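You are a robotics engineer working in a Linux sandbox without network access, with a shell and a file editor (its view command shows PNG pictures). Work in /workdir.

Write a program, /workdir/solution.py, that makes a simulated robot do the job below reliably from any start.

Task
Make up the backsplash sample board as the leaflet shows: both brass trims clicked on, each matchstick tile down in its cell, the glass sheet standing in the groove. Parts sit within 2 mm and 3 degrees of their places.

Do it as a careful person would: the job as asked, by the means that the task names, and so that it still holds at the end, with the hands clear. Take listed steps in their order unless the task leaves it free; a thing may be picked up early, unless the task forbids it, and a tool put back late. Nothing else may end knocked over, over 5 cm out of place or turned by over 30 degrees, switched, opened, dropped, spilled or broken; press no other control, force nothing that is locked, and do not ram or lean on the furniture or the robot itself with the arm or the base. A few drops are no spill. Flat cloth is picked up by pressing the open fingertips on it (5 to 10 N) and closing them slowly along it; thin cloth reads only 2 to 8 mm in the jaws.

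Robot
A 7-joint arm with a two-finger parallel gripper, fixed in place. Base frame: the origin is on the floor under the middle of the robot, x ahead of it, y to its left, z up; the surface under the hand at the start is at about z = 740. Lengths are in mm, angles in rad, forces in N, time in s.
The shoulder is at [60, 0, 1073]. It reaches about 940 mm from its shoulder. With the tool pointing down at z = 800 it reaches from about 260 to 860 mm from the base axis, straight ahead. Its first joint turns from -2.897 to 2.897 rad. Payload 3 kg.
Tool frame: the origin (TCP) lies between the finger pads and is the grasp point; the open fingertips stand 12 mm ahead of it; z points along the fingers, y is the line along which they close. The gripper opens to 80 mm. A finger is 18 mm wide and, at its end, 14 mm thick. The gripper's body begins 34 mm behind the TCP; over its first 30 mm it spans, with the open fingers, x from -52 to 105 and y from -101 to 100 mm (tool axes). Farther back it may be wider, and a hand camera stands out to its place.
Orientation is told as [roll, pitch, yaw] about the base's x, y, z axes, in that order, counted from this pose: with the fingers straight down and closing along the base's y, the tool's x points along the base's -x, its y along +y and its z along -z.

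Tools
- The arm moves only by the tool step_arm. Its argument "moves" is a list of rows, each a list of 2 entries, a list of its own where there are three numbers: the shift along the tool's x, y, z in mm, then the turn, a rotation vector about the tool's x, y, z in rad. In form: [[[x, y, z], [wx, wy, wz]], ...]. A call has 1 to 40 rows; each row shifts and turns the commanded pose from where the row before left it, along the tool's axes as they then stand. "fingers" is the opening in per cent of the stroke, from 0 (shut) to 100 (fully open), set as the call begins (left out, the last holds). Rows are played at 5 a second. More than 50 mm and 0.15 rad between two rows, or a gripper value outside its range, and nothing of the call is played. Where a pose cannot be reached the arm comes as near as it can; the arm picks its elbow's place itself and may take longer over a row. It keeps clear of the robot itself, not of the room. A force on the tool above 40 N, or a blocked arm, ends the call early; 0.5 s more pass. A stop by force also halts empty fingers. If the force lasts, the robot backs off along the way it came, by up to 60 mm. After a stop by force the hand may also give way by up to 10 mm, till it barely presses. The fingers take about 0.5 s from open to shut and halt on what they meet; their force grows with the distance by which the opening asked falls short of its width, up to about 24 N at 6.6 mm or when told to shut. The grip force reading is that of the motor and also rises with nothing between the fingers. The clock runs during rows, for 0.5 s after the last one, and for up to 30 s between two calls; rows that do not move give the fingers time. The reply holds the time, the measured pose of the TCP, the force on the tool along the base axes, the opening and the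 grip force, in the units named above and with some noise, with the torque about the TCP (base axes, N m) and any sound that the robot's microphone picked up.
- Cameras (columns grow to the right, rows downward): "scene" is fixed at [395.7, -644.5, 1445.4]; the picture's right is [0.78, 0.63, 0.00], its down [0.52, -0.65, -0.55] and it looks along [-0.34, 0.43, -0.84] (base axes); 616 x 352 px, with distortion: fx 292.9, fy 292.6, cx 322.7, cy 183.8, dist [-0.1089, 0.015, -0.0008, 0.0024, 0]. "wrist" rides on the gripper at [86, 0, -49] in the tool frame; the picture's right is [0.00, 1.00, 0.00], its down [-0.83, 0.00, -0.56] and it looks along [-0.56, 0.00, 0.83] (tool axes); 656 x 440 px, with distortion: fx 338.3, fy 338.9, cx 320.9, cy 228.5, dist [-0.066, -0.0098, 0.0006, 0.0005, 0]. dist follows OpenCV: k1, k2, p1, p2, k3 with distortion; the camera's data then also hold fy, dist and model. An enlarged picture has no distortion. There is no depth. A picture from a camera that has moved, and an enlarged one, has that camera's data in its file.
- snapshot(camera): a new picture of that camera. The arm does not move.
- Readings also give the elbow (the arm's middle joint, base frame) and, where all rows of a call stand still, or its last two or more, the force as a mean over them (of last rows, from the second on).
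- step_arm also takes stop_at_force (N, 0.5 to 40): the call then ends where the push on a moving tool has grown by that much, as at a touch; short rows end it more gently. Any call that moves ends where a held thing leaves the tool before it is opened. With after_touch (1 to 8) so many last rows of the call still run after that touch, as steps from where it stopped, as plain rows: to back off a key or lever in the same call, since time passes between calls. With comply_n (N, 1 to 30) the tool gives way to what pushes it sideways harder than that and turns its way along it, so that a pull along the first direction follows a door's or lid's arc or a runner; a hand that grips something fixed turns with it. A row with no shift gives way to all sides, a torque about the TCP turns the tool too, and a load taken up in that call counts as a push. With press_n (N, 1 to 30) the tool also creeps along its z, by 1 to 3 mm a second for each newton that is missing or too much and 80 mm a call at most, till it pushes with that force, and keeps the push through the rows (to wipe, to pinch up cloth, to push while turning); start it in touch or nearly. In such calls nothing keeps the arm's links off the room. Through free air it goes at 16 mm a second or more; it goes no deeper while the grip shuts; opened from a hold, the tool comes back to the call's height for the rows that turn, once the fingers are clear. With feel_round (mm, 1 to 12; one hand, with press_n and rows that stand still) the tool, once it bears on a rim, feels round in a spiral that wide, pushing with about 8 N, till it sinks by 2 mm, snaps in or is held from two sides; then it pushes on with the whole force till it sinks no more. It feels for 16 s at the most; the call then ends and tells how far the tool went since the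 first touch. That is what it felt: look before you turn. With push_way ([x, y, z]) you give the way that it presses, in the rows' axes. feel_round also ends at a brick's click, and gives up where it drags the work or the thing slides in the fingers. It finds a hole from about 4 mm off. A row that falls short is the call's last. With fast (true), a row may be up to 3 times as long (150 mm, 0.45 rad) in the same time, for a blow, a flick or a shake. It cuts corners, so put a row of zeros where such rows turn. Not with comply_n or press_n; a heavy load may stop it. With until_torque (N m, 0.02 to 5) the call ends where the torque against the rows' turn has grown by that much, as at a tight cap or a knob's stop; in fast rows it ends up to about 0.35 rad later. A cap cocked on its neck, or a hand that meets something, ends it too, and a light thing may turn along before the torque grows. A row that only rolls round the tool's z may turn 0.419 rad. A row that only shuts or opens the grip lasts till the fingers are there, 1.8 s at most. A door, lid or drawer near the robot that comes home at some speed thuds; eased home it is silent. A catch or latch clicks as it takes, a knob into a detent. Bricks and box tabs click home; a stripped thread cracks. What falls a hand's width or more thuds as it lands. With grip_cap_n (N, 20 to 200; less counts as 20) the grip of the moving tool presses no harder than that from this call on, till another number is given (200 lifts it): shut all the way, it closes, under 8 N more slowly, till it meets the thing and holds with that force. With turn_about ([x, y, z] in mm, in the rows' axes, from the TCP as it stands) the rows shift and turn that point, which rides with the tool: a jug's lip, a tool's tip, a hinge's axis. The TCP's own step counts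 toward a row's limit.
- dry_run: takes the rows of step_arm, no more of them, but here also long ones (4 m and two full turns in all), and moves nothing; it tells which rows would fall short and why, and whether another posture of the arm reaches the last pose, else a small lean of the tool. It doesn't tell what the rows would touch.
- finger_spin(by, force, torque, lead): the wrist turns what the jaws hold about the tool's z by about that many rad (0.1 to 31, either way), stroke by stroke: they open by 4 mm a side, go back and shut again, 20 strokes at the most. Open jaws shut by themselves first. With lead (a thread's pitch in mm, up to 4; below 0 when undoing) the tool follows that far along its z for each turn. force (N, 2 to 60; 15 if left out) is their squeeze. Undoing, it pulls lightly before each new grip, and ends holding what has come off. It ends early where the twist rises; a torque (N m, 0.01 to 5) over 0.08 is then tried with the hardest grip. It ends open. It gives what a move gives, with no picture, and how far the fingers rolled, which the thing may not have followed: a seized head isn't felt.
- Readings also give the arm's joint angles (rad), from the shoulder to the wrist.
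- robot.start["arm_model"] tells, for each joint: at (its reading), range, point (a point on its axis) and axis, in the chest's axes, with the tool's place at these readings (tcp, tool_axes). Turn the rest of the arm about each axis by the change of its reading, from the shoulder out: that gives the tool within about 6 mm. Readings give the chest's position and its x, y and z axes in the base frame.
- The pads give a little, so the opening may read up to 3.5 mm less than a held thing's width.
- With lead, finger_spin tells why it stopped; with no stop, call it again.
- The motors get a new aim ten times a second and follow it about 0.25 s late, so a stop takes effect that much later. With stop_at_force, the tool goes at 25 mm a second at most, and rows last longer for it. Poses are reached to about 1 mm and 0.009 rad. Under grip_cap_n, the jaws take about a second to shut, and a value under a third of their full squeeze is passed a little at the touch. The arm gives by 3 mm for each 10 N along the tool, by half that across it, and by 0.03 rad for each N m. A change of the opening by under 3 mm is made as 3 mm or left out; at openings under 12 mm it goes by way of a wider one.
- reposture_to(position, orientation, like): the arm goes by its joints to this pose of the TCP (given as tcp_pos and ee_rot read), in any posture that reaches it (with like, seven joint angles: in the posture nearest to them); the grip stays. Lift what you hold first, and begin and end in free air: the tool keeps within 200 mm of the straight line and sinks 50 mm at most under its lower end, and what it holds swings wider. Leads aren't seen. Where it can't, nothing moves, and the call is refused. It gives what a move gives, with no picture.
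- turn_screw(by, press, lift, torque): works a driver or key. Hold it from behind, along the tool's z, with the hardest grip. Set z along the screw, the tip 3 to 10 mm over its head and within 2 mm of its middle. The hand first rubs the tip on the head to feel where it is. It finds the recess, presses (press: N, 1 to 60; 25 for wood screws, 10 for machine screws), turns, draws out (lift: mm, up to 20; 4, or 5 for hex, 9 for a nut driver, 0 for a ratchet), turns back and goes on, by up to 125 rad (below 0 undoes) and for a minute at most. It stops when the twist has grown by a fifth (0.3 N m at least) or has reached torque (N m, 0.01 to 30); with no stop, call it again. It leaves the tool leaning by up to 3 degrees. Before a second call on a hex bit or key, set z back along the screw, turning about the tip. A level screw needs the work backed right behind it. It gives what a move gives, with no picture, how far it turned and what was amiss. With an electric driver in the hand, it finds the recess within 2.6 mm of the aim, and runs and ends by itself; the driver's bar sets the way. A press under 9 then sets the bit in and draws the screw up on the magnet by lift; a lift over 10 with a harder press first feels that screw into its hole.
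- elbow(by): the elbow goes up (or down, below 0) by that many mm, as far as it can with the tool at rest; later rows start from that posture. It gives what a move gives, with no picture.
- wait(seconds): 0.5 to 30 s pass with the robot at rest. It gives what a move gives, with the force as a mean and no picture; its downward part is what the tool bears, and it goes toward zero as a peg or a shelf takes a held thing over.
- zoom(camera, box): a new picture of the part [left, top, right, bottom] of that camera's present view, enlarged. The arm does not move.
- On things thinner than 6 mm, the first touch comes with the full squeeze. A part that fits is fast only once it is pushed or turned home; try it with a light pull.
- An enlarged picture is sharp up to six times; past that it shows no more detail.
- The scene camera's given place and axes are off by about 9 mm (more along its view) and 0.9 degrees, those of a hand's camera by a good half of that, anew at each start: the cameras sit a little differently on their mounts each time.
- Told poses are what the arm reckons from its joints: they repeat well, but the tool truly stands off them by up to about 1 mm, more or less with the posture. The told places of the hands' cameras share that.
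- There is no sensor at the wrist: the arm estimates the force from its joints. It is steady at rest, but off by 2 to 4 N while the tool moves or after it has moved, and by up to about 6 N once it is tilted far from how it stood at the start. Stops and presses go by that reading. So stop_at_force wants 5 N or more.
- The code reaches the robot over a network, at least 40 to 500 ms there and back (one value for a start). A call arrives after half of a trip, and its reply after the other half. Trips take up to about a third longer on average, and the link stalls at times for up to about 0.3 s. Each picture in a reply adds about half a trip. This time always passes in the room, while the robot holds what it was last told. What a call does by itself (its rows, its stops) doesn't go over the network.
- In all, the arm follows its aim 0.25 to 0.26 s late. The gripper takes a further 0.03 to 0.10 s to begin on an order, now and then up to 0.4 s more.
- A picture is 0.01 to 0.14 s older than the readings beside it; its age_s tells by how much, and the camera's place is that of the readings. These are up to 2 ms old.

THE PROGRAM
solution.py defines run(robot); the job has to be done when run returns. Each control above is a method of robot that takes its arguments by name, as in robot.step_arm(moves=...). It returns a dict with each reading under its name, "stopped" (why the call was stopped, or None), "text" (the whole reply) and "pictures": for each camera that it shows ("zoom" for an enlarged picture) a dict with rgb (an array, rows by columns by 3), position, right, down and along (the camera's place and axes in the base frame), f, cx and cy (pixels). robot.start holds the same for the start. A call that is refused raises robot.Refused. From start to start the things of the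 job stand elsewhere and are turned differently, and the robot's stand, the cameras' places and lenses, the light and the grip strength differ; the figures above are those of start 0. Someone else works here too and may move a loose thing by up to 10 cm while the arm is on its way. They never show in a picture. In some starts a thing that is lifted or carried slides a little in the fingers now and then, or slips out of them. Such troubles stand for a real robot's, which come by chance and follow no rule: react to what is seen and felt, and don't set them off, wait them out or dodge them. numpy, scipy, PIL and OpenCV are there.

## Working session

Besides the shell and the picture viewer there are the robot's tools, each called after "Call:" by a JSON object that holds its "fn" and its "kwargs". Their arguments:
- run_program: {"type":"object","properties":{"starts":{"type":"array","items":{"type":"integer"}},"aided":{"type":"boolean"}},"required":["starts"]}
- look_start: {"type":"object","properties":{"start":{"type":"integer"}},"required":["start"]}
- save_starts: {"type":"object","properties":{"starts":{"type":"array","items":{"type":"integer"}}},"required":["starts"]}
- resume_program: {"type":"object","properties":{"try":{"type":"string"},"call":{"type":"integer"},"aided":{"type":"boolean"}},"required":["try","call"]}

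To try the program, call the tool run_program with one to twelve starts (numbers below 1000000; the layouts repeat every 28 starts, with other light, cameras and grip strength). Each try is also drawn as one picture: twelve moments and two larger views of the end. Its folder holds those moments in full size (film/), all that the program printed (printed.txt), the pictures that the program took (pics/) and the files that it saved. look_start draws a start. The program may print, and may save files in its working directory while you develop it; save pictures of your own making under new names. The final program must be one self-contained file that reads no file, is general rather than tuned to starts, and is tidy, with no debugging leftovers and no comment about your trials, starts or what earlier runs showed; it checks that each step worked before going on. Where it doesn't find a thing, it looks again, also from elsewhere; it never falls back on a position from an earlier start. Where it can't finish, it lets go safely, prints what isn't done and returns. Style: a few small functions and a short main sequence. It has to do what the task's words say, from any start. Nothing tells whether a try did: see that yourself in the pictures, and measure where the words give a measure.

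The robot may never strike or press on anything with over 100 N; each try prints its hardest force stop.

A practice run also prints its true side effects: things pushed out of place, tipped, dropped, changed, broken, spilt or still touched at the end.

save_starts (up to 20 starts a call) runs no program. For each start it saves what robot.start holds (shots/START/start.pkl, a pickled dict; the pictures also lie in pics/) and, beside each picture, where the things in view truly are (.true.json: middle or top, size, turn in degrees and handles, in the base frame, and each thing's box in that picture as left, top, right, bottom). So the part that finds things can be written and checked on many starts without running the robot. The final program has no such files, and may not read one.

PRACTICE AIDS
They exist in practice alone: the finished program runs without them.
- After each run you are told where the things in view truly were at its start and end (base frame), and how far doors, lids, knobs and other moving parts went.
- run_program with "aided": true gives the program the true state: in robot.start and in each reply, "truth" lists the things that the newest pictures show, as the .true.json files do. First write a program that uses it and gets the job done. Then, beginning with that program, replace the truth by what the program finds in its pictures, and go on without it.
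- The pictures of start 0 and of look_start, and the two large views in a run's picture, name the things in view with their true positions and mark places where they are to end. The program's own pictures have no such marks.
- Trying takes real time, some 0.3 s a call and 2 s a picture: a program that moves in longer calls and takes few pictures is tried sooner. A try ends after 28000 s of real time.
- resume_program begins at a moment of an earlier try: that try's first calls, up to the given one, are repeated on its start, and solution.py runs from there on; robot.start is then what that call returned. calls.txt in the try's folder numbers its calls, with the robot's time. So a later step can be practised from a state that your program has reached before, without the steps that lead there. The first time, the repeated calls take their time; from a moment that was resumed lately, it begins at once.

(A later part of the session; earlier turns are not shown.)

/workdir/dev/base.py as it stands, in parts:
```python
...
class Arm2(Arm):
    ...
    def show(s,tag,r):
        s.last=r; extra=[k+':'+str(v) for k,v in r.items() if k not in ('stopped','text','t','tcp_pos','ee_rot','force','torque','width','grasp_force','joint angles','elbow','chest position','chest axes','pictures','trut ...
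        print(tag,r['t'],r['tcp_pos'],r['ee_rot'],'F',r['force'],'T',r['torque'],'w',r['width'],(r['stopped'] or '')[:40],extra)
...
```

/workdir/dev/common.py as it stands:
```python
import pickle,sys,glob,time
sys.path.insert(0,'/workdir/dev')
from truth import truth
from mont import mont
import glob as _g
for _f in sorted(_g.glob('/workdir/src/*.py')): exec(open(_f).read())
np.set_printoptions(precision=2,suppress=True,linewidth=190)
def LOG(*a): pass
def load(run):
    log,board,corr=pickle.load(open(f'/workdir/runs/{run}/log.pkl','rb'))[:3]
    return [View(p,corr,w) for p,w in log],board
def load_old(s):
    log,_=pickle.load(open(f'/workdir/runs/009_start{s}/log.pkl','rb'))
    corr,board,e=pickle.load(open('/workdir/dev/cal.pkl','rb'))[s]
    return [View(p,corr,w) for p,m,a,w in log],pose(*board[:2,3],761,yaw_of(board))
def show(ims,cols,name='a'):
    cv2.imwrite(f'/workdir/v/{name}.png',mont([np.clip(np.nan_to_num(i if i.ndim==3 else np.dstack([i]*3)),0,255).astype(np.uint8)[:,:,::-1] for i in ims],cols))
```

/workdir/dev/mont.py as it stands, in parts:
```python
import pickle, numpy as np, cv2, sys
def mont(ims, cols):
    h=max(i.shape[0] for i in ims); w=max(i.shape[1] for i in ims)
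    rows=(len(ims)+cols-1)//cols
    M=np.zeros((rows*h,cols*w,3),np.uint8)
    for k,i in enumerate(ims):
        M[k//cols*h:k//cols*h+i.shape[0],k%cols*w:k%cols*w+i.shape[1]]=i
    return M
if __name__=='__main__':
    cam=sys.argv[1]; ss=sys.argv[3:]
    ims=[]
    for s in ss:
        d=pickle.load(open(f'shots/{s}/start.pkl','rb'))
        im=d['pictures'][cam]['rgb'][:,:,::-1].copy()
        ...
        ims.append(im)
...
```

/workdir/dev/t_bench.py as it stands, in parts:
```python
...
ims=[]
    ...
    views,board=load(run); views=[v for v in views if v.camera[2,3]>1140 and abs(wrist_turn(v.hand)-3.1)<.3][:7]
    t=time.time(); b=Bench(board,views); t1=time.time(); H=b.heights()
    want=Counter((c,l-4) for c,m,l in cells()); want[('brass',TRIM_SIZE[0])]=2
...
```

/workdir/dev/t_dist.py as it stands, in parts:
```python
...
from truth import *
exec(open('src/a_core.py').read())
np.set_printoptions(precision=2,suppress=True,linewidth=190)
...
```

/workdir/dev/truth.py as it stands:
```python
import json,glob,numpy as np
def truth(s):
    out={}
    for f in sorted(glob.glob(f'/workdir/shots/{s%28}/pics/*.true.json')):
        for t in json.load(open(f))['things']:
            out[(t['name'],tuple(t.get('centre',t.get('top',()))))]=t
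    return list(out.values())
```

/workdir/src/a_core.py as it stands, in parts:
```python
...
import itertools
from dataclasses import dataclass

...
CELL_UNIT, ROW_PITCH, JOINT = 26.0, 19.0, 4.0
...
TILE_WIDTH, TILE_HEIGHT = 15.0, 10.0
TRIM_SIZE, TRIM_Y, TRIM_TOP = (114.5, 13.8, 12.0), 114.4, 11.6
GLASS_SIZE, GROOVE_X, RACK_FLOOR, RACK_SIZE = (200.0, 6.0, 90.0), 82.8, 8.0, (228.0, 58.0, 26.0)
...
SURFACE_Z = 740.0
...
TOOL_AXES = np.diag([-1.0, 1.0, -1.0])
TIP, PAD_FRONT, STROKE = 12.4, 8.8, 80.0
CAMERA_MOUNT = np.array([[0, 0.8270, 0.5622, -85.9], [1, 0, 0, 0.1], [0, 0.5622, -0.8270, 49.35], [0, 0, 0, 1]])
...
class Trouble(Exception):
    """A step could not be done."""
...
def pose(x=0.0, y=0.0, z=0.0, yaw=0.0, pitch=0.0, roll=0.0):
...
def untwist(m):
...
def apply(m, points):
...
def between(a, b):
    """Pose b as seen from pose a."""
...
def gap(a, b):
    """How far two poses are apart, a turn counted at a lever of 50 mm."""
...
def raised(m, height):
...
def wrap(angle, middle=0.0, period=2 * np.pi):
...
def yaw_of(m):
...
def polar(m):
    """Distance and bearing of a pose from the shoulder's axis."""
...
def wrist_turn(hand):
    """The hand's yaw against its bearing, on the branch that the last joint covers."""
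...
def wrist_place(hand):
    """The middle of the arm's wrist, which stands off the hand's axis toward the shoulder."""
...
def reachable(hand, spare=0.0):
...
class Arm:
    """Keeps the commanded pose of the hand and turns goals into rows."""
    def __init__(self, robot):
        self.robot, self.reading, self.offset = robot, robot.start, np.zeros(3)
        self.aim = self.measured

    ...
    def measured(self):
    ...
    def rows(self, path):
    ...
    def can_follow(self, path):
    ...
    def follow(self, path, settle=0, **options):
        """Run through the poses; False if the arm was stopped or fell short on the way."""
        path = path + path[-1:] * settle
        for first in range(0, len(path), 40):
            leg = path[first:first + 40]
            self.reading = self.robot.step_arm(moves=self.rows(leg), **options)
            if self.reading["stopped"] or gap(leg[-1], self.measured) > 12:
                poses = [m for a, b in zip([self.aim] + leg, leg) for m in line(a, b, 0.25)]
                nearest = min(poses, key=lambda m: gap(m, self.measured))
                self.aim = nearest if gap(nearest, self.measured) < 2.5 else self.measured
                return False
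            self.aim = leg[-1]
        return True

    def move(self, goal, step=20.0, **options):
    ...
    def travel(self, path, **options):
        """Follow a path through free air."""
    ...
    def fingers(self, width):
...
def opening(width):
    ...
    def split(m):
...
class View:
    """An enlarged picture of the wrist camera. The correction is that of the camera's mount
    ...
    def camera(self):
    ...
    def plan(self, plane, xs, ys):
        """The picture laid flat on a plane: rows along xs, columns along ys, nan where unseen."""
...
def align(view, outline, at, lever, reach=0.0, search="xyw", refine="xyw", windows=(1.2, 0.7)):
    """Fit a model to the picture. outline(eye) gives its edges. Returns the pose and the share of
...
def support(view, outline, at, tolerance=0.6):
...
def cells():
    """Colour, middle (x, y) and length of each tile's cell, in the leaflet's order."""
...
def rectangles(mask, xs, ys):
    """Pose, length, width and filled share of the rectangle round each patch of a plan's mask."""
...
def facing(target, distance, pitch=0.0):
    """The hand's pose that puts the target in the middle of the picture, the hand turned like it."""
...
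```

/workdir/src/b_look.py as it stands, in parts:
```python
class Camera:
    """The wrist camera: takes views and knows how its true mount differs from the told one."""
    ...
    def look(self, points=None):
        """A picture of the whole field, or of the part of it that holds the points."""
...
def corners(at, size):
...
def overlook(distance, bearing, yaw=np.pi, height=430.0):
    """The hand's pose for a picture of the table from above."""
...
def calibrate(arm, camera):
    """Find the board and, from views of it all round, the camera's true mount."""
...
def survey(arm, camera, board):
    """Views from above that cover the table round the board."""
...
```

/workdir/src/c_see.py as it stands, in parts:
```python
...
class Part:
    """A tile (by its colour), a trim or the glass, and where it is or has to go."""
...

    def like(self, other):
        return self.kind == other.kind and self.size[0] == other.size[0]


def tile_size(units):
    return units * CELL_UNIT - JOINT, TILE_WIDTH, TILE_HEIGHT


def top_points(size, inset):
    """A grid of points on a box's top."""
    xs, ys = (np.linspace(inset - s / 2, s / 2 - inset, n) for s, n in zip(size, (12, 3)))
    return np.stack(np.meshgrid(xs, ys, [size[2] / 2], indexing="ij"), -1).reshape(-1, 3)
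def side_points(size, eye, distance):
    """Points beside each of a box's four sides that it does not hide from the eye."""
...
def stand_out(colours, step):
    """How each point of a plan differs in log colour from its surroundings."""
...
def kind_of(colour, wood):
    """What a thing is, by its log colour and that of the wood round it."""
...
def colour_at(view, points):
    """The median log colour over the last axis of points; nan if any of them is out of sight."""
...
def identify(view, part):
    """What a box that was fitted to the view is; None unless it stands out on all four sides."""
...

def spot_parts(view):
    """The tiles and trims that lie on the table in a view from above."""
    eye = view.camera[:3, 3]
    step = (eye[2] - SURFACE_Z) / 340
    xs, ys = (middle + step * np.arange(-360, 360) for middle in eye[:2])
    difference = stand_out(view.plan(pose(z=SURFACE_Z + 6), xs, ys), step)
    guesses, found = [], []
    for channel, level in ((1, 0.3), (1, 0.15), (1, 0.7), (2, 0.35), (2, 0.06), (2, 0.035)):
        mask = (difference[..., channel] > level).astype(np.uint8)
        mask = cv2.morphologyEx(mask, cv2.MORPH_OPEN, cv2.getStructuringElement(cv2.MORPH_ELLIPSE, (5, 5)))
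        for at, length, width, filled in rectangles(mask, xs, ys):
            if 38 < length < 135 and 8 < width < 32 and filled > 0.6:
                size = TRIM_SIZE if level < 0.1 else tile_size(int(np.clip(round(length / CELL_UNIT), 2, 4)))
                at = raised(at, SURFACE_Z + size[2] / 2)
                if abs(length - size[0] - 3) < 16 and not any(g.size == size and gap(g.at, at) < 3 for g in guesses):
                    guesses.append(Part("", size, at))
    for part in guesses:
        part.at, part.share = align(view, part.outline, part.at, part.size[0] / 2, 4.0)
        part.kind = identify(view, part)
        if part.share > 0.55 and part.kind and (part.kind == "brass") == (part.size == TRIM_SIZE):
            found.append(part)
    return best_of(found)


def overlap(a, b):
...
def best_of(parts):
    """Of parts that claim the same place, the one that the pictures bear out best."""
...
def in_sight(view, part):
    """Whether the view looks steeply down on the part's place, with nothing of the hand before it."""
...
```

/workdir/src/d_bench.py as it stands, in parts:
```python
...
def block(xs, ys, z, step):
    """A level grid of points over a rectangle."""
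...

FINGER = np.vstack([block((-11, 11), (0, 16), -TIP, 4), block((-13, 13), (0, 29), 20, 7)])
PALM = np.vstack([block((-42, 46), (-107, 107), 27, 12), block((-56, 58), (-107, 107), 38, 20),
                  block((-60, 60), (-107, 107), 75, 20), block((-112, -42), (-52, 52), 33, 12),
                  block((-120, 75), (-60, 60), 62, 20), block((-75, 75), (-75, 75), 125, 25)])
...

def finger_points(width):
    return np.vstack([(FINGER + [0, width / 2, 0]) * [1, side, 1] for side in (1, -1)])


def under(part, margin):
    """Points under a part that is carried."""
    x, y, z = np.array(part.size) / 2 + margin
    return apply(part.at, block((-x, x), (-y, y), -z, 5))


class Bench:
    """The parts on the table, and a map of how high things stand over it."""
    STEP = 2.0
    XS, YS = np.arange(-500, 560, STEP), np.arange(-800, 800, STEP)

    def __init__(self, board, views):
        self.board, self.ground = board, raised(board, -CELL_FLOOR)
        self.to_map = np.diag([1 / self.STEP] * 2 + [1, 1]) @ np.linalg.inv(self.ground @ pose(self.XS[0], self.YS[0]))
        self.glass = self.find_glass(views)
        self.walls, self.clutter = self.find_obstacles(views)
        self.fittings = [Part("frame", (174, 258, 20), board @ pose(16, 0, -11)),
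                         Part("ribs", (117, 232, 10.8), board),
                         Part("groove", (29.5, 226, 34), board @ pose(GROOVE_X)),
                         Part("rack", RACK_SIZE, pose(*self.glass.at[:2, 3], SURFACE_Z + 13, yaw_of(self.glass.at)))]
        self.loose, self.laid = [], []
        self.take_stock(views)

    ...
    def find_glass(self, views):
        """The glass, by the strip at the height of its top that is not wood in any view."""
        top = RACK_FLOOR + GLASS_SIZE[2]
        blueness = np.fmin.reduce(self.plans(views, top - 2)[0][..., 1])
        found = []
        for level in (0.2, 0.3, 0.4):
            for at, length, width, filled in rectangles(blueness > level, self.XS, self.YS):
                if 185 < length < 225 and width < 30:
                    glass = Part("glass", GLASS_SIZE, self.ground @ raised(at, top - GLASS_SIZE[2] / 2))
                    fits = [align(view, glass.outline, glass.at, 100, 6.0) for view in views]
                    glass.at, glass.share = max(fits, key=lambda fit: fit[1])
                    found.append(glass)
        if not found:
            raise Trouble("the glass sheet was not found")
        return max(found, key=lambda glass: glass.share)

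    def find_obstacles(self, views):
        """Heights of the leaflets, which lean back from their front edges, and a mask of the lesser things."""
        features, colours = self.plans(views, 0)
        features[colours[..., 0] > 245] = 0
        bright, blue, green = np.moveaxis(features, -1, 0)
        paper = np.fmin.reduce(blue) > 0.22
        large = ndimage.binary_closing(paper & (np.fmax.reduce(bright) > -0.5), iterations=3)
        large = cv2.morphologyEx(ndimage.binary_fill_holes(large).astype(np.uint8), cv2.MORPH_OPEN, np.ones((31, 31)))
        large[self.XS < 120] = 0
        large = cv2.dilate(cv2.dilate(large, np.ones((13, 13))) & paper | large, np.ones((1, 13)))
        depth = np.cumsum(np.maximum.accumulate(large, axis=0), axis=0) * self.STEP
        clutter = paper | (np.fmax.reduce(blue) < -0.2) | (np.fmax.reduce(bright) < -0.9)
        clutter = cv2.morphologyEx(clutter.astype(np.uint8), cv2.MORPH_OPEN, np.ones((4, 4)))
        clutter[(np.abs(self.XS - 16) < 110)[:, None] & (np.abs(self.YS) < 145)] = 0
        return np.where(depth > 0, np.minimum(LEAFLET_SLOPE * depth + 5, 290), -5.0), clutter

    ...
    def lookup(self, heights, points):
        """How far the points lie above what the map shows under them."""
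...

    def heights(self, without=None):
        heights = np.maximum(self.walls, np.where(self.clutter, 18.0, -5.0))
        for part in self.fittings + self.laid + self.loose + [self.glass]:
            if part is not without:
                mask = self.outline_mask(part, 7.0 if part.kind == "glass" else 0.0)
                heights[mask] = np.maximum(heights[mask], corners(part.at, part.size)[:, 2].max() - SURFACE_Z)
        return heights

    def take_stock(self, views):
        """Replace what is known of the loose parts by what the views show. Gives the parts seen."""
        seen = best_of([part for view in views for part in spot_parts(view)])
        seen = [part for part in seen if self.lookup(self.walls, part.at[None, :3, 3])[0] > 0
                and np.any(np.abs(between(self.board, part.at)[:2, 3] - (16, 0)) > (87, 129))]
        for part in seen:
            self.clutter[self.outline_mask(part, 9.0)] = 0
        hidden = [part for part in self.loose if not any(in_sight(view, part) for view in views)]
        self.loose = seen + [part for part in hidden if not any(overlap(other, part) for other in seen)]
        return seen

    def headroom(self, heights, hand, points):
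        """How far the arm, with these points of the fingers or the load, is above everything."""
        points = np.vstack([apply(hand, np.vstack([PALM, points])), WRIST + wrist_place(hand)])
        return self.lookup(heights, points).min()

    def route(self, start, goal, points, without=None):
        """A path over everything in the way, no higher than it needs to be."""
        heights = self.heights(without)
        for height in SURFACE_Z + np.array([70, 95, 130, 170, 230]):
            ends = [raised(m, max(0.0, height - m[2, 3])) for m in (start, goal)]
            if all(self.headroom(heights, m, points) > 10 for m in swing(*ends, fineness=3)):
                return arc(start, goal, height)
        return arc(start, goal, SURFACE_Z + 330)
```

```bash
cd /workdir; python - <<'E'
import re
p='src/d_bench.py'; s=open(p).read()
a=s.index('FINGER = '); b=s.index('def under(')
s=s[:a]+'''def finger_points(width):
    """Points on the fingers' tips and flanks, with 2 mm to spare."""
    finger = np.vstack([block((-11, 11), (0, 16), -TIP, 4), block((-13, 13), (0, 29), 20, 7)]) + [0, width / 2, 0]
    return np.vstack([finger, finger * [1, -1, 1]])


def body_points(margin):
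    """Points on the undersides of the hand's body, its camera and its flange."""
    tiers = ((-36, 40, 101, 34), (-50, 52, 101, 45), (-54, 54, 101, 80), (-106, -36, 46, 40), (-114, 70, 54, 68),
             (-70, 70, 70, 130))
    return np.vstack([block((back - margin, front + margin), (-side - margin, side + margin), z - margin, max(12, z / 4))
                      for back, front, side, z in tiers])


BODY, TIGHT_BODY = body_points(8.0), body_points(1.5)
WRIST = np.vstack([block((-40, 40), (-40, 40), -75, 20), block((-75, 75), (-75, 75), -45, 20)])


'''+s[b:]
s=s.replace('7.0 if part.kind == "glass"','4.0 if part.kind == "glass"')
s=s.replace('''    def headroom(self, heights, hand, points):
        """How far the arm, with these points of the fingers or the load, is above everything."""
        points = np.vstack([apply(hand, np.vstack([PALM, points])), WRIST + wrist_place(hand)])''','''    def headroom(self, heights, hand, points, body=BODY):
        """How far the arm, with these points of the fingers or the load, is above everything."""
        points = np.vstack([apply(hand, np.vstack([body, points])), WRIST + wrist_place(hand)])''')
open(p,'w').write(s)
E
cat > /tmp/t.py <<'E'
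exec(open('/workdir/dev/common.py').read())
ims=[]
for run in '010_start0 010_start4 010_start11 010_start19'.split():
    views,board=load(run); views=views[-7:]
    for k,v in enumerate(views):
        eye = v.camera[:3, 3]; step = (eye[2] - SURFACE_Z) / 340
        xs, ys = (middle + step * np.arange(-360, 360) for middle in eye[:2])
        d = stand_out(v.plan(pose(z=SURFACE_Z + 6), xs, ys), step)
        out=[]
        for level in (0.06,0.035):
            mask=cv2.morphologyEx((d[...,2]>level).astype(np.uint8), cv2.MORPH_OPEN, cv2.getStructuringElement(cv2.MORPH_ELLIPSE, (5, 5)))
            for at,l,w,f in rectangles(mask,xs,ys):
                if 100<l<135 and 8<w<32 and f>.6:
                    p=Part('',TRIM_SIZE,raised(at,746)); p.at,p.share=align(v,p.outline,p.at,57,4.0)
                    e=between(p.at,v.camera)[:3,3]
                    top = colour_at(v, apply(p.at, top_points(p.size, 3.0))); sides = colour_at(v, apply(p.at, side_points(p.size, e, 5.0)))
                    if kind_of(top,np.median(sides,0)) in('brass',None) and level==0.06:
                        print(run[4:],k,p.at[:2,3].round(),'%.0f %.0f %.2f'%(l,w,p.share),identify(v,p),top-np.median(sides,0),np.linalg.norm((top - sides) * [0.2, 1, 3], axis=1))
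E
python /tmp/t.py
```

```text
start0 1 [442.  54.] 115 13 0.50 brass [-0.06 -0.27  0.08] [0.38 0.35 0.36 0.37]
start0 2 [710. 335.] 116 19 0.80 brass [ 0.21 -0.13  0.09] [0.27 0.35 0.34 0.3 ]
start0 2 [439.  54.] 116 14 0.77 None [nan nan nan] [nan nan nan nan]
start0 3 [710. 336.] 114 16 0.60 brass [-0.04 -0.26  0.09] [0.39 0.34 0.39 0.38]
start0 4 [709. 334.] 113 12 0.63 brass [-0.24 -0.27  0.07] [0.38 0.31 0.36 0.34]
start0 6 [ 757. -254.] 109 12 0.53 None [0.05 0.09 0.06] [0.02 0.36 0.31 0.28]
start0 6 [ 671. -174.] 108 19 0.44 None [nan nan nan] [nan nan nan nan]
start4 1 [721.  34.] 118 20 0.88 brass [ 0.67 -0.02  0.13] [0.38 0.4  0.44 0.4 ]
start4 1 [349.   4.] 115 18 0.78 brass [ 0.15 -0.2   0.09] [0.32 0.31 0.34 0.35]
start4 2 [720.  36.] 121 21 0.97 brass [0.73 0.14 0.14] [0.48 0.41 0.49 0.54]
start4 3 [720.  36.] 115 20 0.87 brass [ 0.55 -0.1   0.12] [0.39 0.33 0.43 0.39]
start4 4 [721.  35.] 118 20 0.75 brass [ 0.48 -0.21  0.11] [0.44 0.34 0.41 0.44]
start4 5 [721.  37.] 117 19 0.53 brass [ 0.25 -0.24  0.09] [0.37 0.36 0.36 0.38]
start11 3 [256. 813.] 116 15 0.83 brass [ 0.07 -0.3   0.09] [0.43 0.39 0.41 0.4 ]
start11 4 [389. 348.] 113 13 0.77 brass [ 0.04 -0.24  0.08] [0.36 0.33 0.39 0.29]
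start11 4 [255. 817.] 104 13 0.57 brass [-0.05 -0.21  0.08] [0.26 0.32 0.34 0.33]
start19 1 [391. 234.] 115 12 0.52 brass [-0.1  -0.25  0.08] [0.37 0.33 0.35 0.38]
start19 2 [390. 235.] 115 16 0.55 brass [ 0.18 -0.23  0.1 ] [0.38 0.36 0.36 0.39]
start19 3 [782. 330.] 120 21 0.88 brass [ 0.68 -0.16  0.12] [0.43 0.41 0.44 0.43]
start19 4 [782. 329.] 118 19 0.75 brass [ 0.57 -0.21  0.11] [0.39 0.44 0.41 0.43]
start19 4 [391. 234.] 116 18 0.72 None [nan nan nan] [0.34 0.29 0.31  nan]
start19 5 [782. 329.] 122 17 0.70 brass [ 0.28 -0.28  0.09] [0.39 0.38 0.4  0.4 ]
```

```bash
cd /workdir; python - <<'E'
p='src/c_see.py'; s=open(p).read()
s=s.replace('''        if part.share > 0.55 and part.kind and (part.kind == "brass") == (part.size == TRIM_SIZE):
            found.append(part)''','''        if part.kind and (part.kind == "brass") == (part.size == TRIM_SIZE) and part.clear:
            found.append(part)''')
s=s.replace('''    def like(self, other):
        return self.kind == other.kind and self.size[0] == other.size[0]
''','''    def like(self, other):
        return self.kind == other.kind and self.size[0] == other.size[0]

    def fitted(self, view, reach, search="xyw", refine="xyw"):
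        """The part as the view shows it, within reach of where it was."""
        return Part(self.kind, self.size, *align(view, self.outline, self.at, self.size[0] / 2, reach, search, refine))

    @property
    def clear(self):
        return self.share > (0.35 if self.kind == "brass" else 0.55)
''')
s=s.replace('''    for part in guesses:
        part.at, part.share = align(view, part.outline, part.at, part.size[0] / 2, 4.0)
''','''    for part in (guess.fitted(view, 4.0) for guess in guesses):
''')
s=s.replace('''def spot_parts(view):''','''def confirm(view, part):
    """The part, if the view shows it about where it was."""
    seen = part.fitted(view, 6.0)
    return seen if seen.clear and identify(view, seen) == part.kind else None


def spot_parts(view):''')
open(p,'w').write(s)

p='src/d_bench.py'; s=open(p).read()
s=s.replace('''                    fits = [align(view, glass.outline, glass.at, 100, 6.0) for view in views]
                    glass.at, glass.share = max(fits, key=lambda fit: fit[1])
                    found.append(glass)
''','''                    found += [glass.fitted(view, 6.0) for view in views]
''')
s=s.replace('''        seen = best_of([part for view in views for part in spot_parts(view)])
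''','''        known = [confirm(view, part) for view in views for part in self.loose if in_sight(view, part)]
        seen = best_of([part for view in views for part in spot_parts(view)] + [part for part in known if part])
''')
s=s.replace('''        clutter = paper | (np.fmax.reduce(blue) < -0.2) | (np.fmax.reduce(bright) < -0.9)
        clutter = cv2.morphologyEx(clutter.astype(np.uint8), cv2.MORPH_OPEN, np.ones((4, 4)))
''','''        seen = np.isfinite(bright).sum(0)
        odd = (green - 0.3 * blue > 0.1) | (bright < -0.65)
        clutter = ndimage.binary_closing(paper | (odd.sum(0) > 0.6 * seen), iterations=3)
        clutter = cv2.morphologyEx(ndimage.binary_fill_holes(clutter).astype(np.uint8), cv2.MORPH_OPEN, np.ones((4, 4)))
''')
s=s.replace('''    def heights(self, without=None):
        heights = np.maximum(self.walls, np.where(self.clutter, 18.0, -5.0))
        for part in self.fittings + self.laid + self.loose + [self.glass]:
            if part is not without:
''','''    def heights(self, without=()):
        heights = np.maximum(self.walls, np.where(self.clutter, 18.0, -5.0))
        for part in self.fittings + self.laid + self.loose:
            if part not in without:
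''')
s=s.replace('''        self.glass = self.find_glass(views)
''','''        glass = self.find_glass(views)
''').replace('pose(*self.glass.at[:2, 3], SURFACE_Z + 13, yaw_of(self.glass.at))','pose(*glass.at[:2, 3], SURFACE_Z + 13, yaw_of(glass.at))')
s=s.replace('self.loose, self.laid = [], []','self.loose, self.laid = [glass], []')
s=s.replace('''        known = [confirm(view, part) for view in views for part in self.loose if in_sight(view, part)]
''','''        small = [part for part in self.loose if part.kind != "glass"]
        known = [confirm(view, part) for view in views for part in small if in_sight(view, part)]
''')
s=s.replace('''        hidden = [part for part in self.loose if not any(in_sight(view, part) for view in views)]
        self.loose = seen + [part for part in hidden if not any(overlap(other, part) for other in seen)]
''','''        gone = [part for part in small
                if any(in_sight(view, part) for view in views) or any(overlap(other, part) for other in seen)]
        self.loose = seen + [part for part in self.loose if part not in gone]
''')
s=s.replace('''    def route(self, start, goal, points, without=None):
        """A path over everything in the way, no higher than it needs to be."""
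        heights = self.heights(without)''','''    def route(self, start, goal, points):
        """A path over everything in the way, no higher than it needs to be."""
        heights = self.heights()''')
open(p,'w').write(s)
E
sed -i 's/views=\[v for v in views if v.camera.*$/views=views[8:15] if run.startswith("010") else views[survey_at(run):][:7]/; s/b.glass/gl/g; s/H=b.heights()/H=b.heights(); gl=[p for p in b.loose if p.kind=="glass"][0]/' dev/t_bench.py; sed -i 's/views\[8:15\] if/views[-7:] if/' dev/t_bench.py; python dev/t_bench.py;  python -c "
import cv2;i=cv2.imread('v/a.png');cv2.imwrite('v/a.png',cv2.resize(i,None,fx=.8,fy=.8,interpolation=cv2.INTER_AREA))"
```

```text
010_start0 4.5 0.01 glass [ 623.24 -190.55  793.  ] 0.3 0.89 missing {} extra {('grey', 48.0): 1, ('glass', 200.0): 1}
010_start4 3.8 0.01 glass [ 563.75 -180.04  793.  ] 0.3 1.00 missing {} extra {('glass', 200.0): 1}
010_start11 3.2 0.01 glass [682.49 348.63 793.  ] 43.2 1.00 missing {} extra {('glass', 200.0): 1}
010_start19 4.1 0.01 glass [679.14 -97.86 793.  ] -4.2 0.89 missing {} extra {('glass', 200.0): 1}
```

View /workdir/v/a.png

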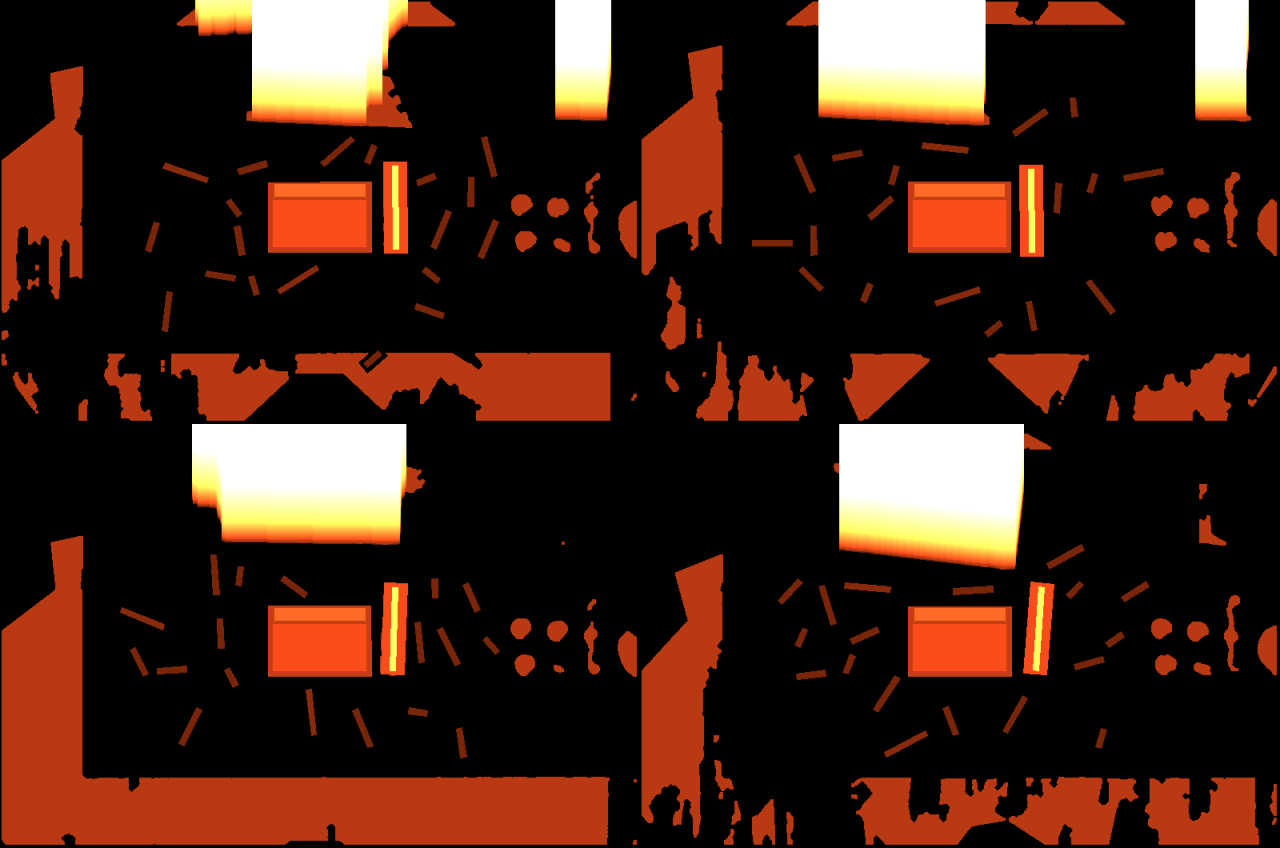

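```bash
cd /workdir; python - <<'E'
p='src/d_bench.py'; s=open(p).read()
s=s.replace('ndimage.binary_closing(paper & (np.fmax.reduce(bright) > -0.5), iterations=3)','ndimage.binary_closing(paper, iterations=3)')
open(p,'w').write(s)
p='src/a_core.py'; s=open(p).read()
s=s.replace('from dataclasses import dataclass','from dataclasses import dataclass, replace')
s=s.replace('''self.robot, self.reading, self.offset = robot, robot.start, np.zeros(3)
''','''self.robot, self.reading, self.offset, self.snaps = robot, robot.start, np.zeros(3), 0
''')
s=s.replace('''            self.reading = self.robot.step_arm(moves=self.rows(leg), **options)
''','''            self.reading = self.robot.step_arm(moves=self.rows(leg), **options)
            self.snaps += "snap" in str(self.reading.get("heard"))
''')
open(p,'w').write(s)
E
cat > src/e_plan.py <<'E'


# ---------------------------------------------------------------- planning

def places(board):
    """The parts as they belong, in the leaflet's order."""
    trims = [Part("brass", TRIM_SIZE, board @ pose(0, y, TRIM_TOP - TRIM_SIZE[2] / 2)) for y in (TRIM_Y, -TRIM_Y)]
    tiles = [Part(colour, tile_size(length / CELL_UNIT), board @ pose(*middle, TILE_HEIGHT / 2, np.pi / 2))
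             for colour, middle, length in cells()]
    return trims + tiles + [Part("glass", GLASS_SIZE, board @ pose(GROOVE_X, 0, GLASS_SIZE[2] / 2, np.pi / 2))]


@dataclass
class Grip:
    """The hand's pose in a part's frame, the part's width between the fingers and their opening round it."""
    hand: np.ndarray
    span: float
    gape: float


def grips(part):
    """The ways to hold a part, the best first: by its sides or, if it is short enough, by its ends."""
    length, width, height = part.size
    z = height / 2 + TIP - {"glass": 22.0, "brass": 4.5}.get(part.kind, 5.5)
    shifts = (0,) if part.kind == "glass" else [s for s in (0, -8, 8, -16, 16, -26, 26) if abs(s) < length / 2 - 15]
    found = [Grip(pose(0, 0, z, yaw) @ pose(shift), width, width + play)
             for shift, play, yaw in itertools.product(shifts, (14, 7), (0, np.pi))]
    if length < STROKE - 4:
        found += [Grip(pose(0, 0, z, yaw), length, min(length + play, STROKE))
                  for play, yaw in itertools.product((14, 6), (np.pi / 2, -np.pi / 2))]
    return found


def set_downs(bench, heights, goal, grip):
    """Poses of the hand that let a part go over its place, the fingertips just above its neighbours.
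    A trim may lean on its left edge, so that the hand clears the glass in its rack."""
    hinge = pose(0, goal.size[1] / 2, -goal.size[2] / 2)
    opened = finger_points(grip.span + RELEASE) + [0, 0, 4]
    for lean, turn in itertools.product((0, 0.25, 0.3, 0.36) if goal.kind == "brass" else (0,), (0, np.pi)):
        hand = goal.at @ hinge @ pose(roll=-lean) @ between(hinge, pose(yaw=turn)) @ grip.hand
        fall = max(0.0, 0.6 - bench.lookup(heights, apply(hand, finger_points(grip.span - 4))).min())
        hand = raised(hand, fall)
        if fall < 9.5 and reachable(hand) and bench.headroom(heights, hand, opened, TIGHT_BODY) > 0:
            yield hand


def useful_grips(bench, goal):
    heights = bench.heights()
    return [grip for grip in grips(goal) if any(True for _ in set_downs(bench, heights, goal, grip))]


def free_grips(bench, heights, part, choices, spare=0.0):
    """Those of the grips for which there is room and reach where the part lies."""
    for grip in choices:
        hand = part.at @ grip.hand
        if reachable(hand, spare) and bench.headroom(heights, hand, finger_points(grip.gape)) > 0:
            yield grip


def touches(part):
    """Poses that set one edge of the shut fingertips on the part's top."""
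    length, _, height = part.size
    spots = itertools.product((0, 14 - length / 2, length / 2 - 14), (0, -3, 3))
    turns = np.radians(np.arange(-90, 181, 22.5))
    for (x, y), tilt, turn in itertools.product(spots, (0.35, -0.35, 0.55, -0.55, 0.7, 0.8), turns):
        spot = part.at @ pose(x, y, height / 2)
        yaws = [polar(spot)[1] + turn] + [yaw_of(part.at) + turn] * (abs(wrap(turn, 0, np.pi / 2)) < 0.1)
        for yaw in yaws:
            yield pose(*spot[:3, 3], yaw, tilt) @ pose(-9 * np.sign(tilt), 0, TIP)


def slides(bench, part, choices, in_the_way):
    """Shifts of the part over the table, the shortest first, after which it can be gripped."""
    heights, lanes = bench.heights([part]), bench.heights([p for p in bench.loose if p not in in_the_way])
    footprint = under(part, 1.5)
    turns = np.r_[yaw_of(part.at), yaw_of(bench.board)][:, None] + np.arange(24) * np.pi / 12
    ways = [np.array([np.cos(turn), np.sin(turn), 0]) for turn in turns.ravel()]
    streak = np.zeros(len(ways))
    for length in np.arange(8.0, 330, 8):
        for index, way in enumerate(ways):
            if streak[index] >= 0:
                moved = replace(part, at=pose(*way * length) @ part.at)
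                if bench.lookup(lanes, footprint + way * length).min() < 0:
                    streak[index] = -1
                else:
                    streak[index] = (streak[index] + 1) * any(free_grips(bench, heights, moved, choices, 15.0))
                if streak[index] in (3, 6):
                    yield way * length


def drags(bench, part, choices):
    """Pairs of a touch and a shift that bring the part to where it can be gripped. Other loose
    parts are pushed aside only if there is no way round them."""
    heights, tips = bench.heights([part]), finger_points(0) + [0, 0, 5]

    def free(hand):
        return reachable(hand) and bench.headroom(heights, hand, tips) > 0

    hands = [hand for hand in touches(part) if free(hand)]
    for in_the_way in ([p for p in bench.loose if p is not part], [p for p in bench.loose if p.kind == "glass"]):
        for shift in slides(bench, part, choices, in_the_way):
            steps = np.linspace(1, 0, int(np.linalg.norm(shift) / 12) + 2)
            for hand in hands:
                if all(free(pose(*shift * step) @ hand) for step in steps):
                    yield hand, shift
E
cat > src/f_act.py <<'E'


# ---------------------------------------------------------------- the handwork

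class Fitter:
    """Fetches the parts and sets them on the board."""

    def __init__(self, arm, camera, bench):
        self.arm, self.camera, self.bench = arm, camera, bench

    def path_to(self, hand, width):
        return self.bench.route(self.arm.aim, hand, finger_points(max(width, self.arm.width)))

    def go(self, hand, width):
        self.arm.travel(self.path_to(hand, width), fingers=opening(width))

    def rise(self, height):
        self.arm.move(raised(self.arm.aim, height))

    def let_go(self):
        """Set down whatever is held, open the fingers and get clear."""
        if self.arm.reading["grasp_force"] > 8 and self.arm.width > 2:
            self.arm.move(raised(self.arm.aim, SURFACE_Z + TIP - self.arm.aim[2, 3]), step=4, stop_at_force=6)
            self.arm.fingers(self.arm.width + RELEASE)
        self.rise(max(20.0, SURFACE_Z + 130 - self.arm.aim[2, 3]))

    def look_over(self, at):
        """Take stock of the table round a place."""
        distance, bearing = polar(at)
        yaws = (np.pi, 0.0) if distance > 480 else (0.0, np.pi)
        for height, yaw in itertools.product((280, 350, 430), yaws):
            hand = overlook(np.clip(distance, 300, 780), bearing, yaw, height)
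            path = self.path_to(hand, STROKE)
            if self.bench.headroom(self.bench.heights(), hand, finger_points(STROKE)) > 15 and self.arm.can_follow(path):
                self.arm.travel(path, fingers=100)
                return self.bench.take_stock([self.camera.look()])
        raise Trouble("there is no pose to look from")

    def look_at_glass(self, glass, reach):
        """The glass as it shows from the side that faces the board's middle."""
        side = min((glass.at @ pose(yaw=turn) for turn in (np.pi / 2, -np.pi / 2)),
                   key=lambda m: between(m, self.bench.board)[0, 3])
        self.go(facing(raised(side, 25), 270), STROKE)
        view = self.camera.look(corners(glass.at, np.add(glass.size, 4 * reach + 20)))
        return glass.fitted(view, reach), view

    def find(self, goal, choices):
        """A loose part for the place, freshly seen; one that can be gripped as it lies comes first."""
        def awkward(part):
            return not any(free_grips(self.bench, self.bench.heights([part]), part, choices))

        for attempt in range(6):
            known = sorted((part for part in self.bench.loose if part.like(goal)), key=awkward)
            if not known:
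                LOG("survey again", attempt)
                self.bench.take_stock(list(survey(self.arm, self.camera, self.bench.board)))
                continue
            if goal.kind == "glass":
                seen = [self.look_at_glass(known[0], 6.0)[0]]
                known[0].at = seen[0].at
                LOG("glass", seen[0].at[:3, 3], seen[0].share)
                return known[0]
            seen = [part for part in self.look_over(known[0].at) if part.like(goal)]
            if seen:
                return min(seen, key=lambda part: (awkward(part), gap(part.at, known[0].at)))
        raise Trouble("it was not found")

    def drag(self, part, choices):
        """Slide a part over the table, under the fingertips, to where it can be gripped."""
        refused = []
        for hand, shift in drags(self.bench, part, choices):
            if len(refused) == 40:
                break
            if any(hand is other for other in refused):
                continue
            approach = self.path_to(raised(hand, 30), 0)
            if not self.arm.can_follow(approach + [raised(hand, -3), pose(*shift) @ hand]):
                refused.append(hand)
                continue
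            LOG("drag", part.at[:2, 3], polar(part.at)[0], "by", shift[:2], "turn", wrist_turn(hand), "tilt", np.arccos(hand[2, 2]), "refused", len(refused))
            self.arm.travel(approach, fingers=0)
            self.arm.move(raised(hand, 10))
            if not self.arm.move(raised(hand, -4), step=1.5, stop_at_force=5) and self.arm.aim[2, 3] < hand[2, 3] + 3:
                self.arm.move(raised(self.arm.aim, -2.5))
                shift = shift * min(1.0, 120 / np.linalg.norm(shift))
                self.arm.move(pose(*shift) @ self.arm.aim, step=5, stop_at_force=15)
                LOG("dragged", self.arm.reading["force"], self.arm.reading["stopped"])
                part.at = pose(*(self.arm.aim - hand)[:2, 3]) @ part.at
            self.rise(50)
            return
        raise Trouble("it can be neither gripped nor slid")

    def pick(self, part, grip):
        """Take the part; False, with the hand clear again, if it is not where it was seen."""
        self.go(raised(part.at @ grip.hand, 75), grip.gape)
        seen = part
        if part.kind != "glass":
            seen = confirm(self.camera.look(corners(part.at, np.add(part.size, (40, 40, 0)))), part)
            LOG("hover", seen and (untwist(between(part.at, seen.at))[[0, 1, 5]] * [1, 1, 57], round(seen.share, 2)))
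        if seen is None:
            return False
        hand = seen.at @ grip.hand
        self.arm.move(raised(hand, 24 if part.kind == "glass" else 13))
        if self.arm.move(hand, step=3, settle=1, stop_at_force=7):
            self.arm.fingers(0)
            LOG("gripped", grip.span, self.arm.width, self.arm.reading["grasp_force"])
            if -3.5 < self.arm.width - grip.span < 1.0:
                self.bench.loose.remove(part)
                return True
            self.arm.fingers(grip.gape)
        LOG("pick failed", self.arm.reading["stopped"])
        self.rise(60)
        return False

    def fetch(self, goal):
        """Get a part for the place into the fingers, and tell how it is held."""
        choices = useful_grips(self.bench, goal)
        for _ in range(10):
            part = self.find(goal, choices)
            for grip in itertools.islice(free_grips(self.bench, self.bench.heights([part]), part, choices), 12):
                hand = part.at @ grip.hand
                if self.arm.can_follow(self.path_to(raised(hand, 75), grip.gape) + [raised(hand, -2)]):
                    LOG("grip", part.at[:2, 3], polar(part.at)[0], grip.hand[:2, 3], grip.gape, "turn", wrist_turn(hand))
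                    if self.pick(part, grip):
                        return grip
                    break
            else:
                self.drag(part, choices)
        raise Trouble("it could not be picked up")

    def carry(self, goal, grip):
        """Bring the held part over its place; gives the pose at which to let it go."""
        arm, heights = self.arm, self.bench.heights()
        options = list(set_downs(self.bench, heights, goal, grip))
        hand = max(options, key=lambda m: (round(m[2, 2], 3), -abs(wrist_turn(m) - wrist_turn(arm.aim))))
        load = under(replace(goal, at=np.linalg.inv(grip.hand)), 6.0)
        hover = raised(hand, 32 if goal.kind == "glass" else 16)
        arm.travel(self.bench.route(arm.aim, hover, np.vstack([load, finger_points(grip.span)])))
        if goal.kind == "glass":
            return hand
        held = replace(goal, at=arm.measured @ np.linalg.inv(grip.hand))
        view = self.camera.look(corners(held.at, np.add(held.size, (30, 30, 10))))
        held.at = view.hand @ np.linalg.inv(grip.hand)
        seen = held.fitted(view, 5.0, *(("xzp", "xyzp") if grip.span < goal.size[0] else ("yzr", "yz")))
        LOG("in hand", untwist(between(held.at, seen.at)) * [1, 1, 1, 57, 57, 57], seen.share, "lean", np.arccos(hand[2, 2]))
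        if not seen.clear:
            return hand
        better = set_downs(self.bench, heights, goal, replace(grip, hand=between(seen.at, view.hand)))
        return min(better, key=lambda m: gap(m, hand), default=hand)

    def set_down(self, goal, grip, hand):
        """Lower the held part till it is at its height or touches, and let go."""
        self.arm.move(raised(hand, 8), settle=1)
        self.arm.move(hand, step=2, settle=1, stop_at_force=6)
        LOG("down", self.arm.measured[:3, 3] - hand[:3, 3], hand[2, 3], self.arm.reading["force"], bool(self.arm.reading["stopped"]))
        self.arm.fingers(grip.span + RELEASE)
        self.rise(30)

    def stand_glass(self, goal, grip, hand):
        """Lower the glass into the groove, feeling along it if an end is caught."""
        for along, across in ((0, 0), (2.5, 0), (-2.5, 0), (5, 0), (-5, 0), (0, 2), (0, -2), (8, 0), (-8, 0), (11, 0), (-11, 0)):
            aim = pose(*goal.at[:3, :2] @ (along, across)) @ hand
            self.arm.move(raised(self.arm.aim, max(0.0, aim[2, 3] + 26 - self.arm.aim[2, 3])))
            self.arm.move(raised(aim, 26), settle=1)
            self.arm.move(raised(aim, -4), step=2, stop_at_force=6)
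            LOG("glass down", along, across, self.arm.measured[2, 3] - hand[2, 3], self.arm.reading["force"], self.arm.reading["torque"])
            if self.arm.measured[2, 3] < hand[2, 3] + 6:
                self.arm.fingers(grip.span + 14)
                self.rise(50)
                return
        raise Trouble("it does not go into the groove")

    def over(self, goal):
        """The pose of the shut fingers on the middle of a part in its place."""
        heights = self.bench.heights()
        hands = [goal.at @ pose(0, 0, goal.size[2] / 2 + TIP, turn) for turn in np.arange(4) * np.pi / 2]
        hands = [hand for hand in hands if reachable(hand)]
        return min(hands, key=lambda m: (self.bench.headroom(heights, m, np.empty((0, 3)), TIGHT_BODY) < 0,
                                         abs(wrist_turn(m) - wrist_turn(self.arm.aim))))

    def press(self, goal):
        """Press a tile or a trim home; True if it is in its place then."""
        hand = self.over(goal)
        self.go(raised(hand, 70), 0)
        view = self.camera.look(corners(goal.at, np.add(goal.size, (40, 40, 0))))
        seen = goal.fitted(view, 4.0)
        LOG("laid", untwist(between(goal.at, seen.at))[[0, 1, 5]] * [1, 1, 57], seen.share, support(view, goal.outline, goal.at), colour_at(view, apply(goal.at, top_points(goal.size, 3.0))))
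        snaps = self.arm.snaps
        self.arm.move(raised(hand, 9))
        self.arm.move(raised(hand, -9), step=2, stop_at_force=26 if goal.kind == "brass" else 8)
        height = self.arm.measured[2, 3] - hand[2, 3]
        LOG("pressed", height, self.arm.reading["force"], self.arm.snaps - snaps)
        self.rise(30)
        return self.arm.snaps > snaps if goal.kind == "brass" else abs(height) < 1.2

    def fit(self, goal):
        """Put one part in its place."""
        for _ in range(3):
            try:
                grip = self.fetch(goal)
                hand = self.carry(goal, grip)
                if goal.kind == "glass":
                    self.stand_glass(goal, grip, hand)
                    self.bench.laid.append(goal)
                    seen, view = self.look_at_glass(goal, 4.0)
                    LOG("glass laid", untwist(between(goal.at, seen.at))[[0, 1, 5]] * [1, 1, 57], seen.share)
                    return True
                self.set_down(goal, grip, hand)
                done = self.press(goal)
                self.bench.laid.append(goal)
                return done
            except Trouble as trouble:
                LOG("TROUBLE", trouble, self.arm.reading["text"][:600].replace("\n", " | "))
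                self.let_go()
        return False


def run(robot):
    arm = Arm(robot)
    camera = Camera(arm)
    board = calibrate(arm, camera)
    LOG("SURVEY")
    fitter = Fitter(arm, camera, Bench(board, list(survey(arm, camera, board))))
    LOG("board", board[:2, 3], np.degrees(yaw_of(board)), len(fitter.bench.loose))
    for index, goal in enumerate(places(board)):
        LOG("=====", index, goal.kind, goal.size[0], "call", _CALLS[0])
        if not fitter.fit(goal):
            print("Not done:", index, goal.kind)
    fitter.go(overlook(*polar(board), np.pi, 330), STROKE)
    camera.look()
E
sed -i 's/^TIP, PAD_FRONT, STROKE = 12.4, 8.8, 80.0/TIP, PAD_FRONT, STROKE, RELEASE = 12.4, 8.8, 80.0, 6.0/' src/a_core.py
cat > dev/hooks.py <<'E'


import pickle, time as _time, traceback as _tb
np.set_printoptions(precision=2, suppress=True, linewidth=200)
_LOG = open("log.txt", "w")
_VIEWS, _CALLS, _STATE = [], [0], {}
def LOG(*a):
    print(*[round(float(x), 2) if isinstance(x, (float, np.floating)) else x for x in a], file=_LOG, flush=True)
_look = Camera.look
def _rec(self, points=None):
    v = _look(self, points)
    _STATE["correction"] = self.correction
    pic = dict(v.picture); pic["rgb"] = cv2.imencode(".png", np.ascontiguousarray(pic["rgb"]))[1]
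    _VIEWS.append((pic, v.width))
    LOG("  view", len(_VIEWS) - 1, "t", self.arm.reading["t"], "call", _CALLS[0])
    return v
Camera.look = _rec
_init = Bench.__init__
def _bench(self, board, views):
    _STATE["board"], _STATE["survey"] = board, len(_VIEWS) - len(views)
    _init(self, board, views)
Bench.__init__ = _bench
class _Counted:
    def __init__(self, robot): self._r = robot
    def __getattr__(self, name):
        f = getattr(self._r, name)
        if name in ("start", "Refused"): return f
        def call(**k):
            _CALLS[0] += 1
            r = f(**k)
            if name == "step_arm" and (r.get("heard") or r["stopped"] and "stop_at_force" not in k or "40" in str(r["stopped"])):
                LOG("  EVENT", _CALLS[0], r["t"], r.get("heard"), r["stopped"], r["tcp_pos"], r["width"])
            return r
        return call
_run = run
def run(robot):
    try:
        _run(_Counted(robot))
    except Exception:
        LOG(_tb.format_exc()); raise
    finally:
        pickle.dump((_VIEWS, _STATE.get("board"), _STATE.get("correction"), _STATE.get("survey")), open("log.pkl", "wb"))
E
cat > dev/common.py <<'E'
import pickle,sys,glob,time
sys.path.insert(0,'/workdir/dev')
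from truth import truth
from mont import mont
import glob as _g
for _f in sorted(_g.glob('/workdir/src/*.py')): exec(compile(open(_f).read(),_f,'exec'))
np.set_printoptions(precision=2,suppress=True,linewidth=190)
def LOG(*a): pass
def _pic(p):
    return dict(p,rgb=cv2.imdecode(p['rgb'],1)) if p['rgb'].ndim<3 else p
class _Views:
    def __init__(s,log,corr): s.log,s.corr=log,corr
    def __len__(s): return len(s.log)
    def __getitem__(s,k):
        if isinstance(k,slice): return [s[i] for i in range(*k.indices(len(s)))]
        return View(_pic(s.log[k][0]),s.corr,s.log[k][1])
def load(run):
    d=pickle.load(open(f'/workdir/runs/{run}/log.pkl','rb'))
    v=_Views(d[0],d[2]); first=d[3] if len(d)>3 else len(v)-7
    v.survey=lambda: v[first:first+7]
    return v,d[1]
def show(ims,cols,name='a',scale=1):
    m=mont([np.clip(np.nan_to_num(i if i.ndim==3 else np.dstack([i]*3)),0,255).astype(np.uint8)[:,:,::-1] for i in ims],cols)
    cv2.imwrite(f'/workdir/v/{name}.png',cv2.resize(m,None,fx=scale,fy=scale,interpolation=cv2.INTER_AREA))
E
cat > dev/showlog.py <<'E'
exec(open('/workdir/dev/common.py').read())
ims=[]
for spec in sys.argv[3:]:
    run,idx=spec.split(':'); v,_=load(run)
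    for k in idx.split(','):
        im=cv2.resize(v[int(k)].rgb,(656,440)); cv2.putText(im,f'{run}:{k}',(5,22),0,0.8,(255,0,255),2); ims.append(im)
show(ims,int(sys.argv[1]),scale=float(sys.argv[2]))
E
cat > dev/t_plan.py <<'E'
exec(open('/workdir/dev/common.py').read())
for run in sys.argv[1:]:
    views,board=load(run); b=Bench(board,views.survey()); out=[]
    for k,goal in enumerate(places(board)):
        t=time.time(); ch=useful_grips(b,goal)
        c=[p for p in b.loose if p.like(goal)]
        if not c or not ch: out.append(f'{k}:MISSING {len(ch)}'); continue
        free=[p for p in c if any(free_grips(b,b.heights([p]),p,ch))]
        p=(free or c)[0]
        if not free:
            d=next(drags(b,p,ch),None)
            out.append(f'{k}:{p.kind}{p.size[0]:.0f} r{polar(p.at)[0]:.0f} '+('NONE' if d is None else f'drag {np.linalg.norm(d[1]):.0f} tilt {np.arccos(d[0][2,2]):.2f}')+' %.1fs'%(time.time()-t))
        if k==1: out.append('lean %.2f'%np.arccos(next(set_downs(b,b.heights(),goal,ch[0]))[2,2]))
        b.loose.remove(p); b.laid.append(goal)
    print(run,'; '.join(out))
E
python dev/t_plan.py 010_start0 010_start4 010_start11 010_start19
```

```text
Traceback (most recent call last):
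  File "/workdir/dev/t_plan.py", line 11, in <module>
    d=next(drags(b,p,ch),None)
  File "/workdir/src/e_plan.py", line 99, in drags
    hands = [hand for hand in touches(part) if free(hand)]
                              ~~~~~~~^^^^^^
  File "/workdir/src/e_plan.py", line 67, in touches
    yaws = [polar(spot)[1] + turn] + [yaw_of(part.at) + turn] * (abs(wrap(turn, 0, np.pi / 2)) < 0.1)
                                     ~~~~~~~~~~~~~~~~~~~~~~~~~^~~~~~~~~~~~~~~~~~~~~~~~~~~~~~~~~~~~~~~
TypeError: can't multiply sequence by non-int of type 'numpy.bool'
```

```bash
cd /workdir; python - <<'E'
p='src/e_plan.py'; s=open(p).read()
a=s.index('    turns = np.radians(np.arange(-90'); b=s.index('def slides')
s=s[:a]+'''    yaws = np.r_[yaw_of(part.at) + np.arange(4) * np.pi / 2, polar(part.at)[1] + np.arange(8, -5, -1) * np.pi / 8]
    for (x, y), tilt, yaw in itertools.product(spots, (0.35, -0.35, 0.55, -0.55, 0.7, 0.8), yaws):
        yield pose(*apply(part.at, [x, y, height / 2]), yaw, tilt) @ pose(-9 * np.sign(tilt), 0, TIP)


'''+s[b:]
open(p,'w').write(s)
E
python dev/t_plan.py 010_start0 010_start4 010_start11 010_start19
```

```text
010_start0 lean 0.25; 3:white48 r707 NONE 0.5s; 13:teal100 r705 drag 32 tilt 0.35 0.6s; 14:blue100 r592 drag 32 tilt 0.35 0.6s; 15:white48 r686 drag 32 tilt 0.35 0.4s
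010_start4 1:brass114 r661 drag 48 tilt 0.35 1.0s; lean 0.30; 8:teal74 r589 drag 48 tilt 0.35 0.5s; 15:white48 r813 drag 48 tilt 0.35 0.1s; 17:blue48 r225 drag 80 tilt 0.35 0.1s
010_start11 1:brass114 r836 drag 56 tilt 0.35 0.2s; lean 0.30; 11:white74 r858 drag 88 tilt 0.35 0.2s; 13:teal100 r861 drag 80 tilt 0.55 0.2s; 14:blue100 r702 drag 72 tilt 0.35 0.7s; 15:white48 r842 NONE 0.9s; 17:blue48 r841 drag 72 tilt 0.55 0.1s
010_start19 1:brass114 r793 drag 24 tilt 0.35 0.1s; lean 0.25; 2:teal74 r884 drag 200 tilt 0.70 0.1s; 14:blue100 r718 NONE 3.0s; 15:white48 r741 drag 40 tilt 0.35 0.4s; 16:grey100 r816 drag 64 tilt 0.35 0.2s
```

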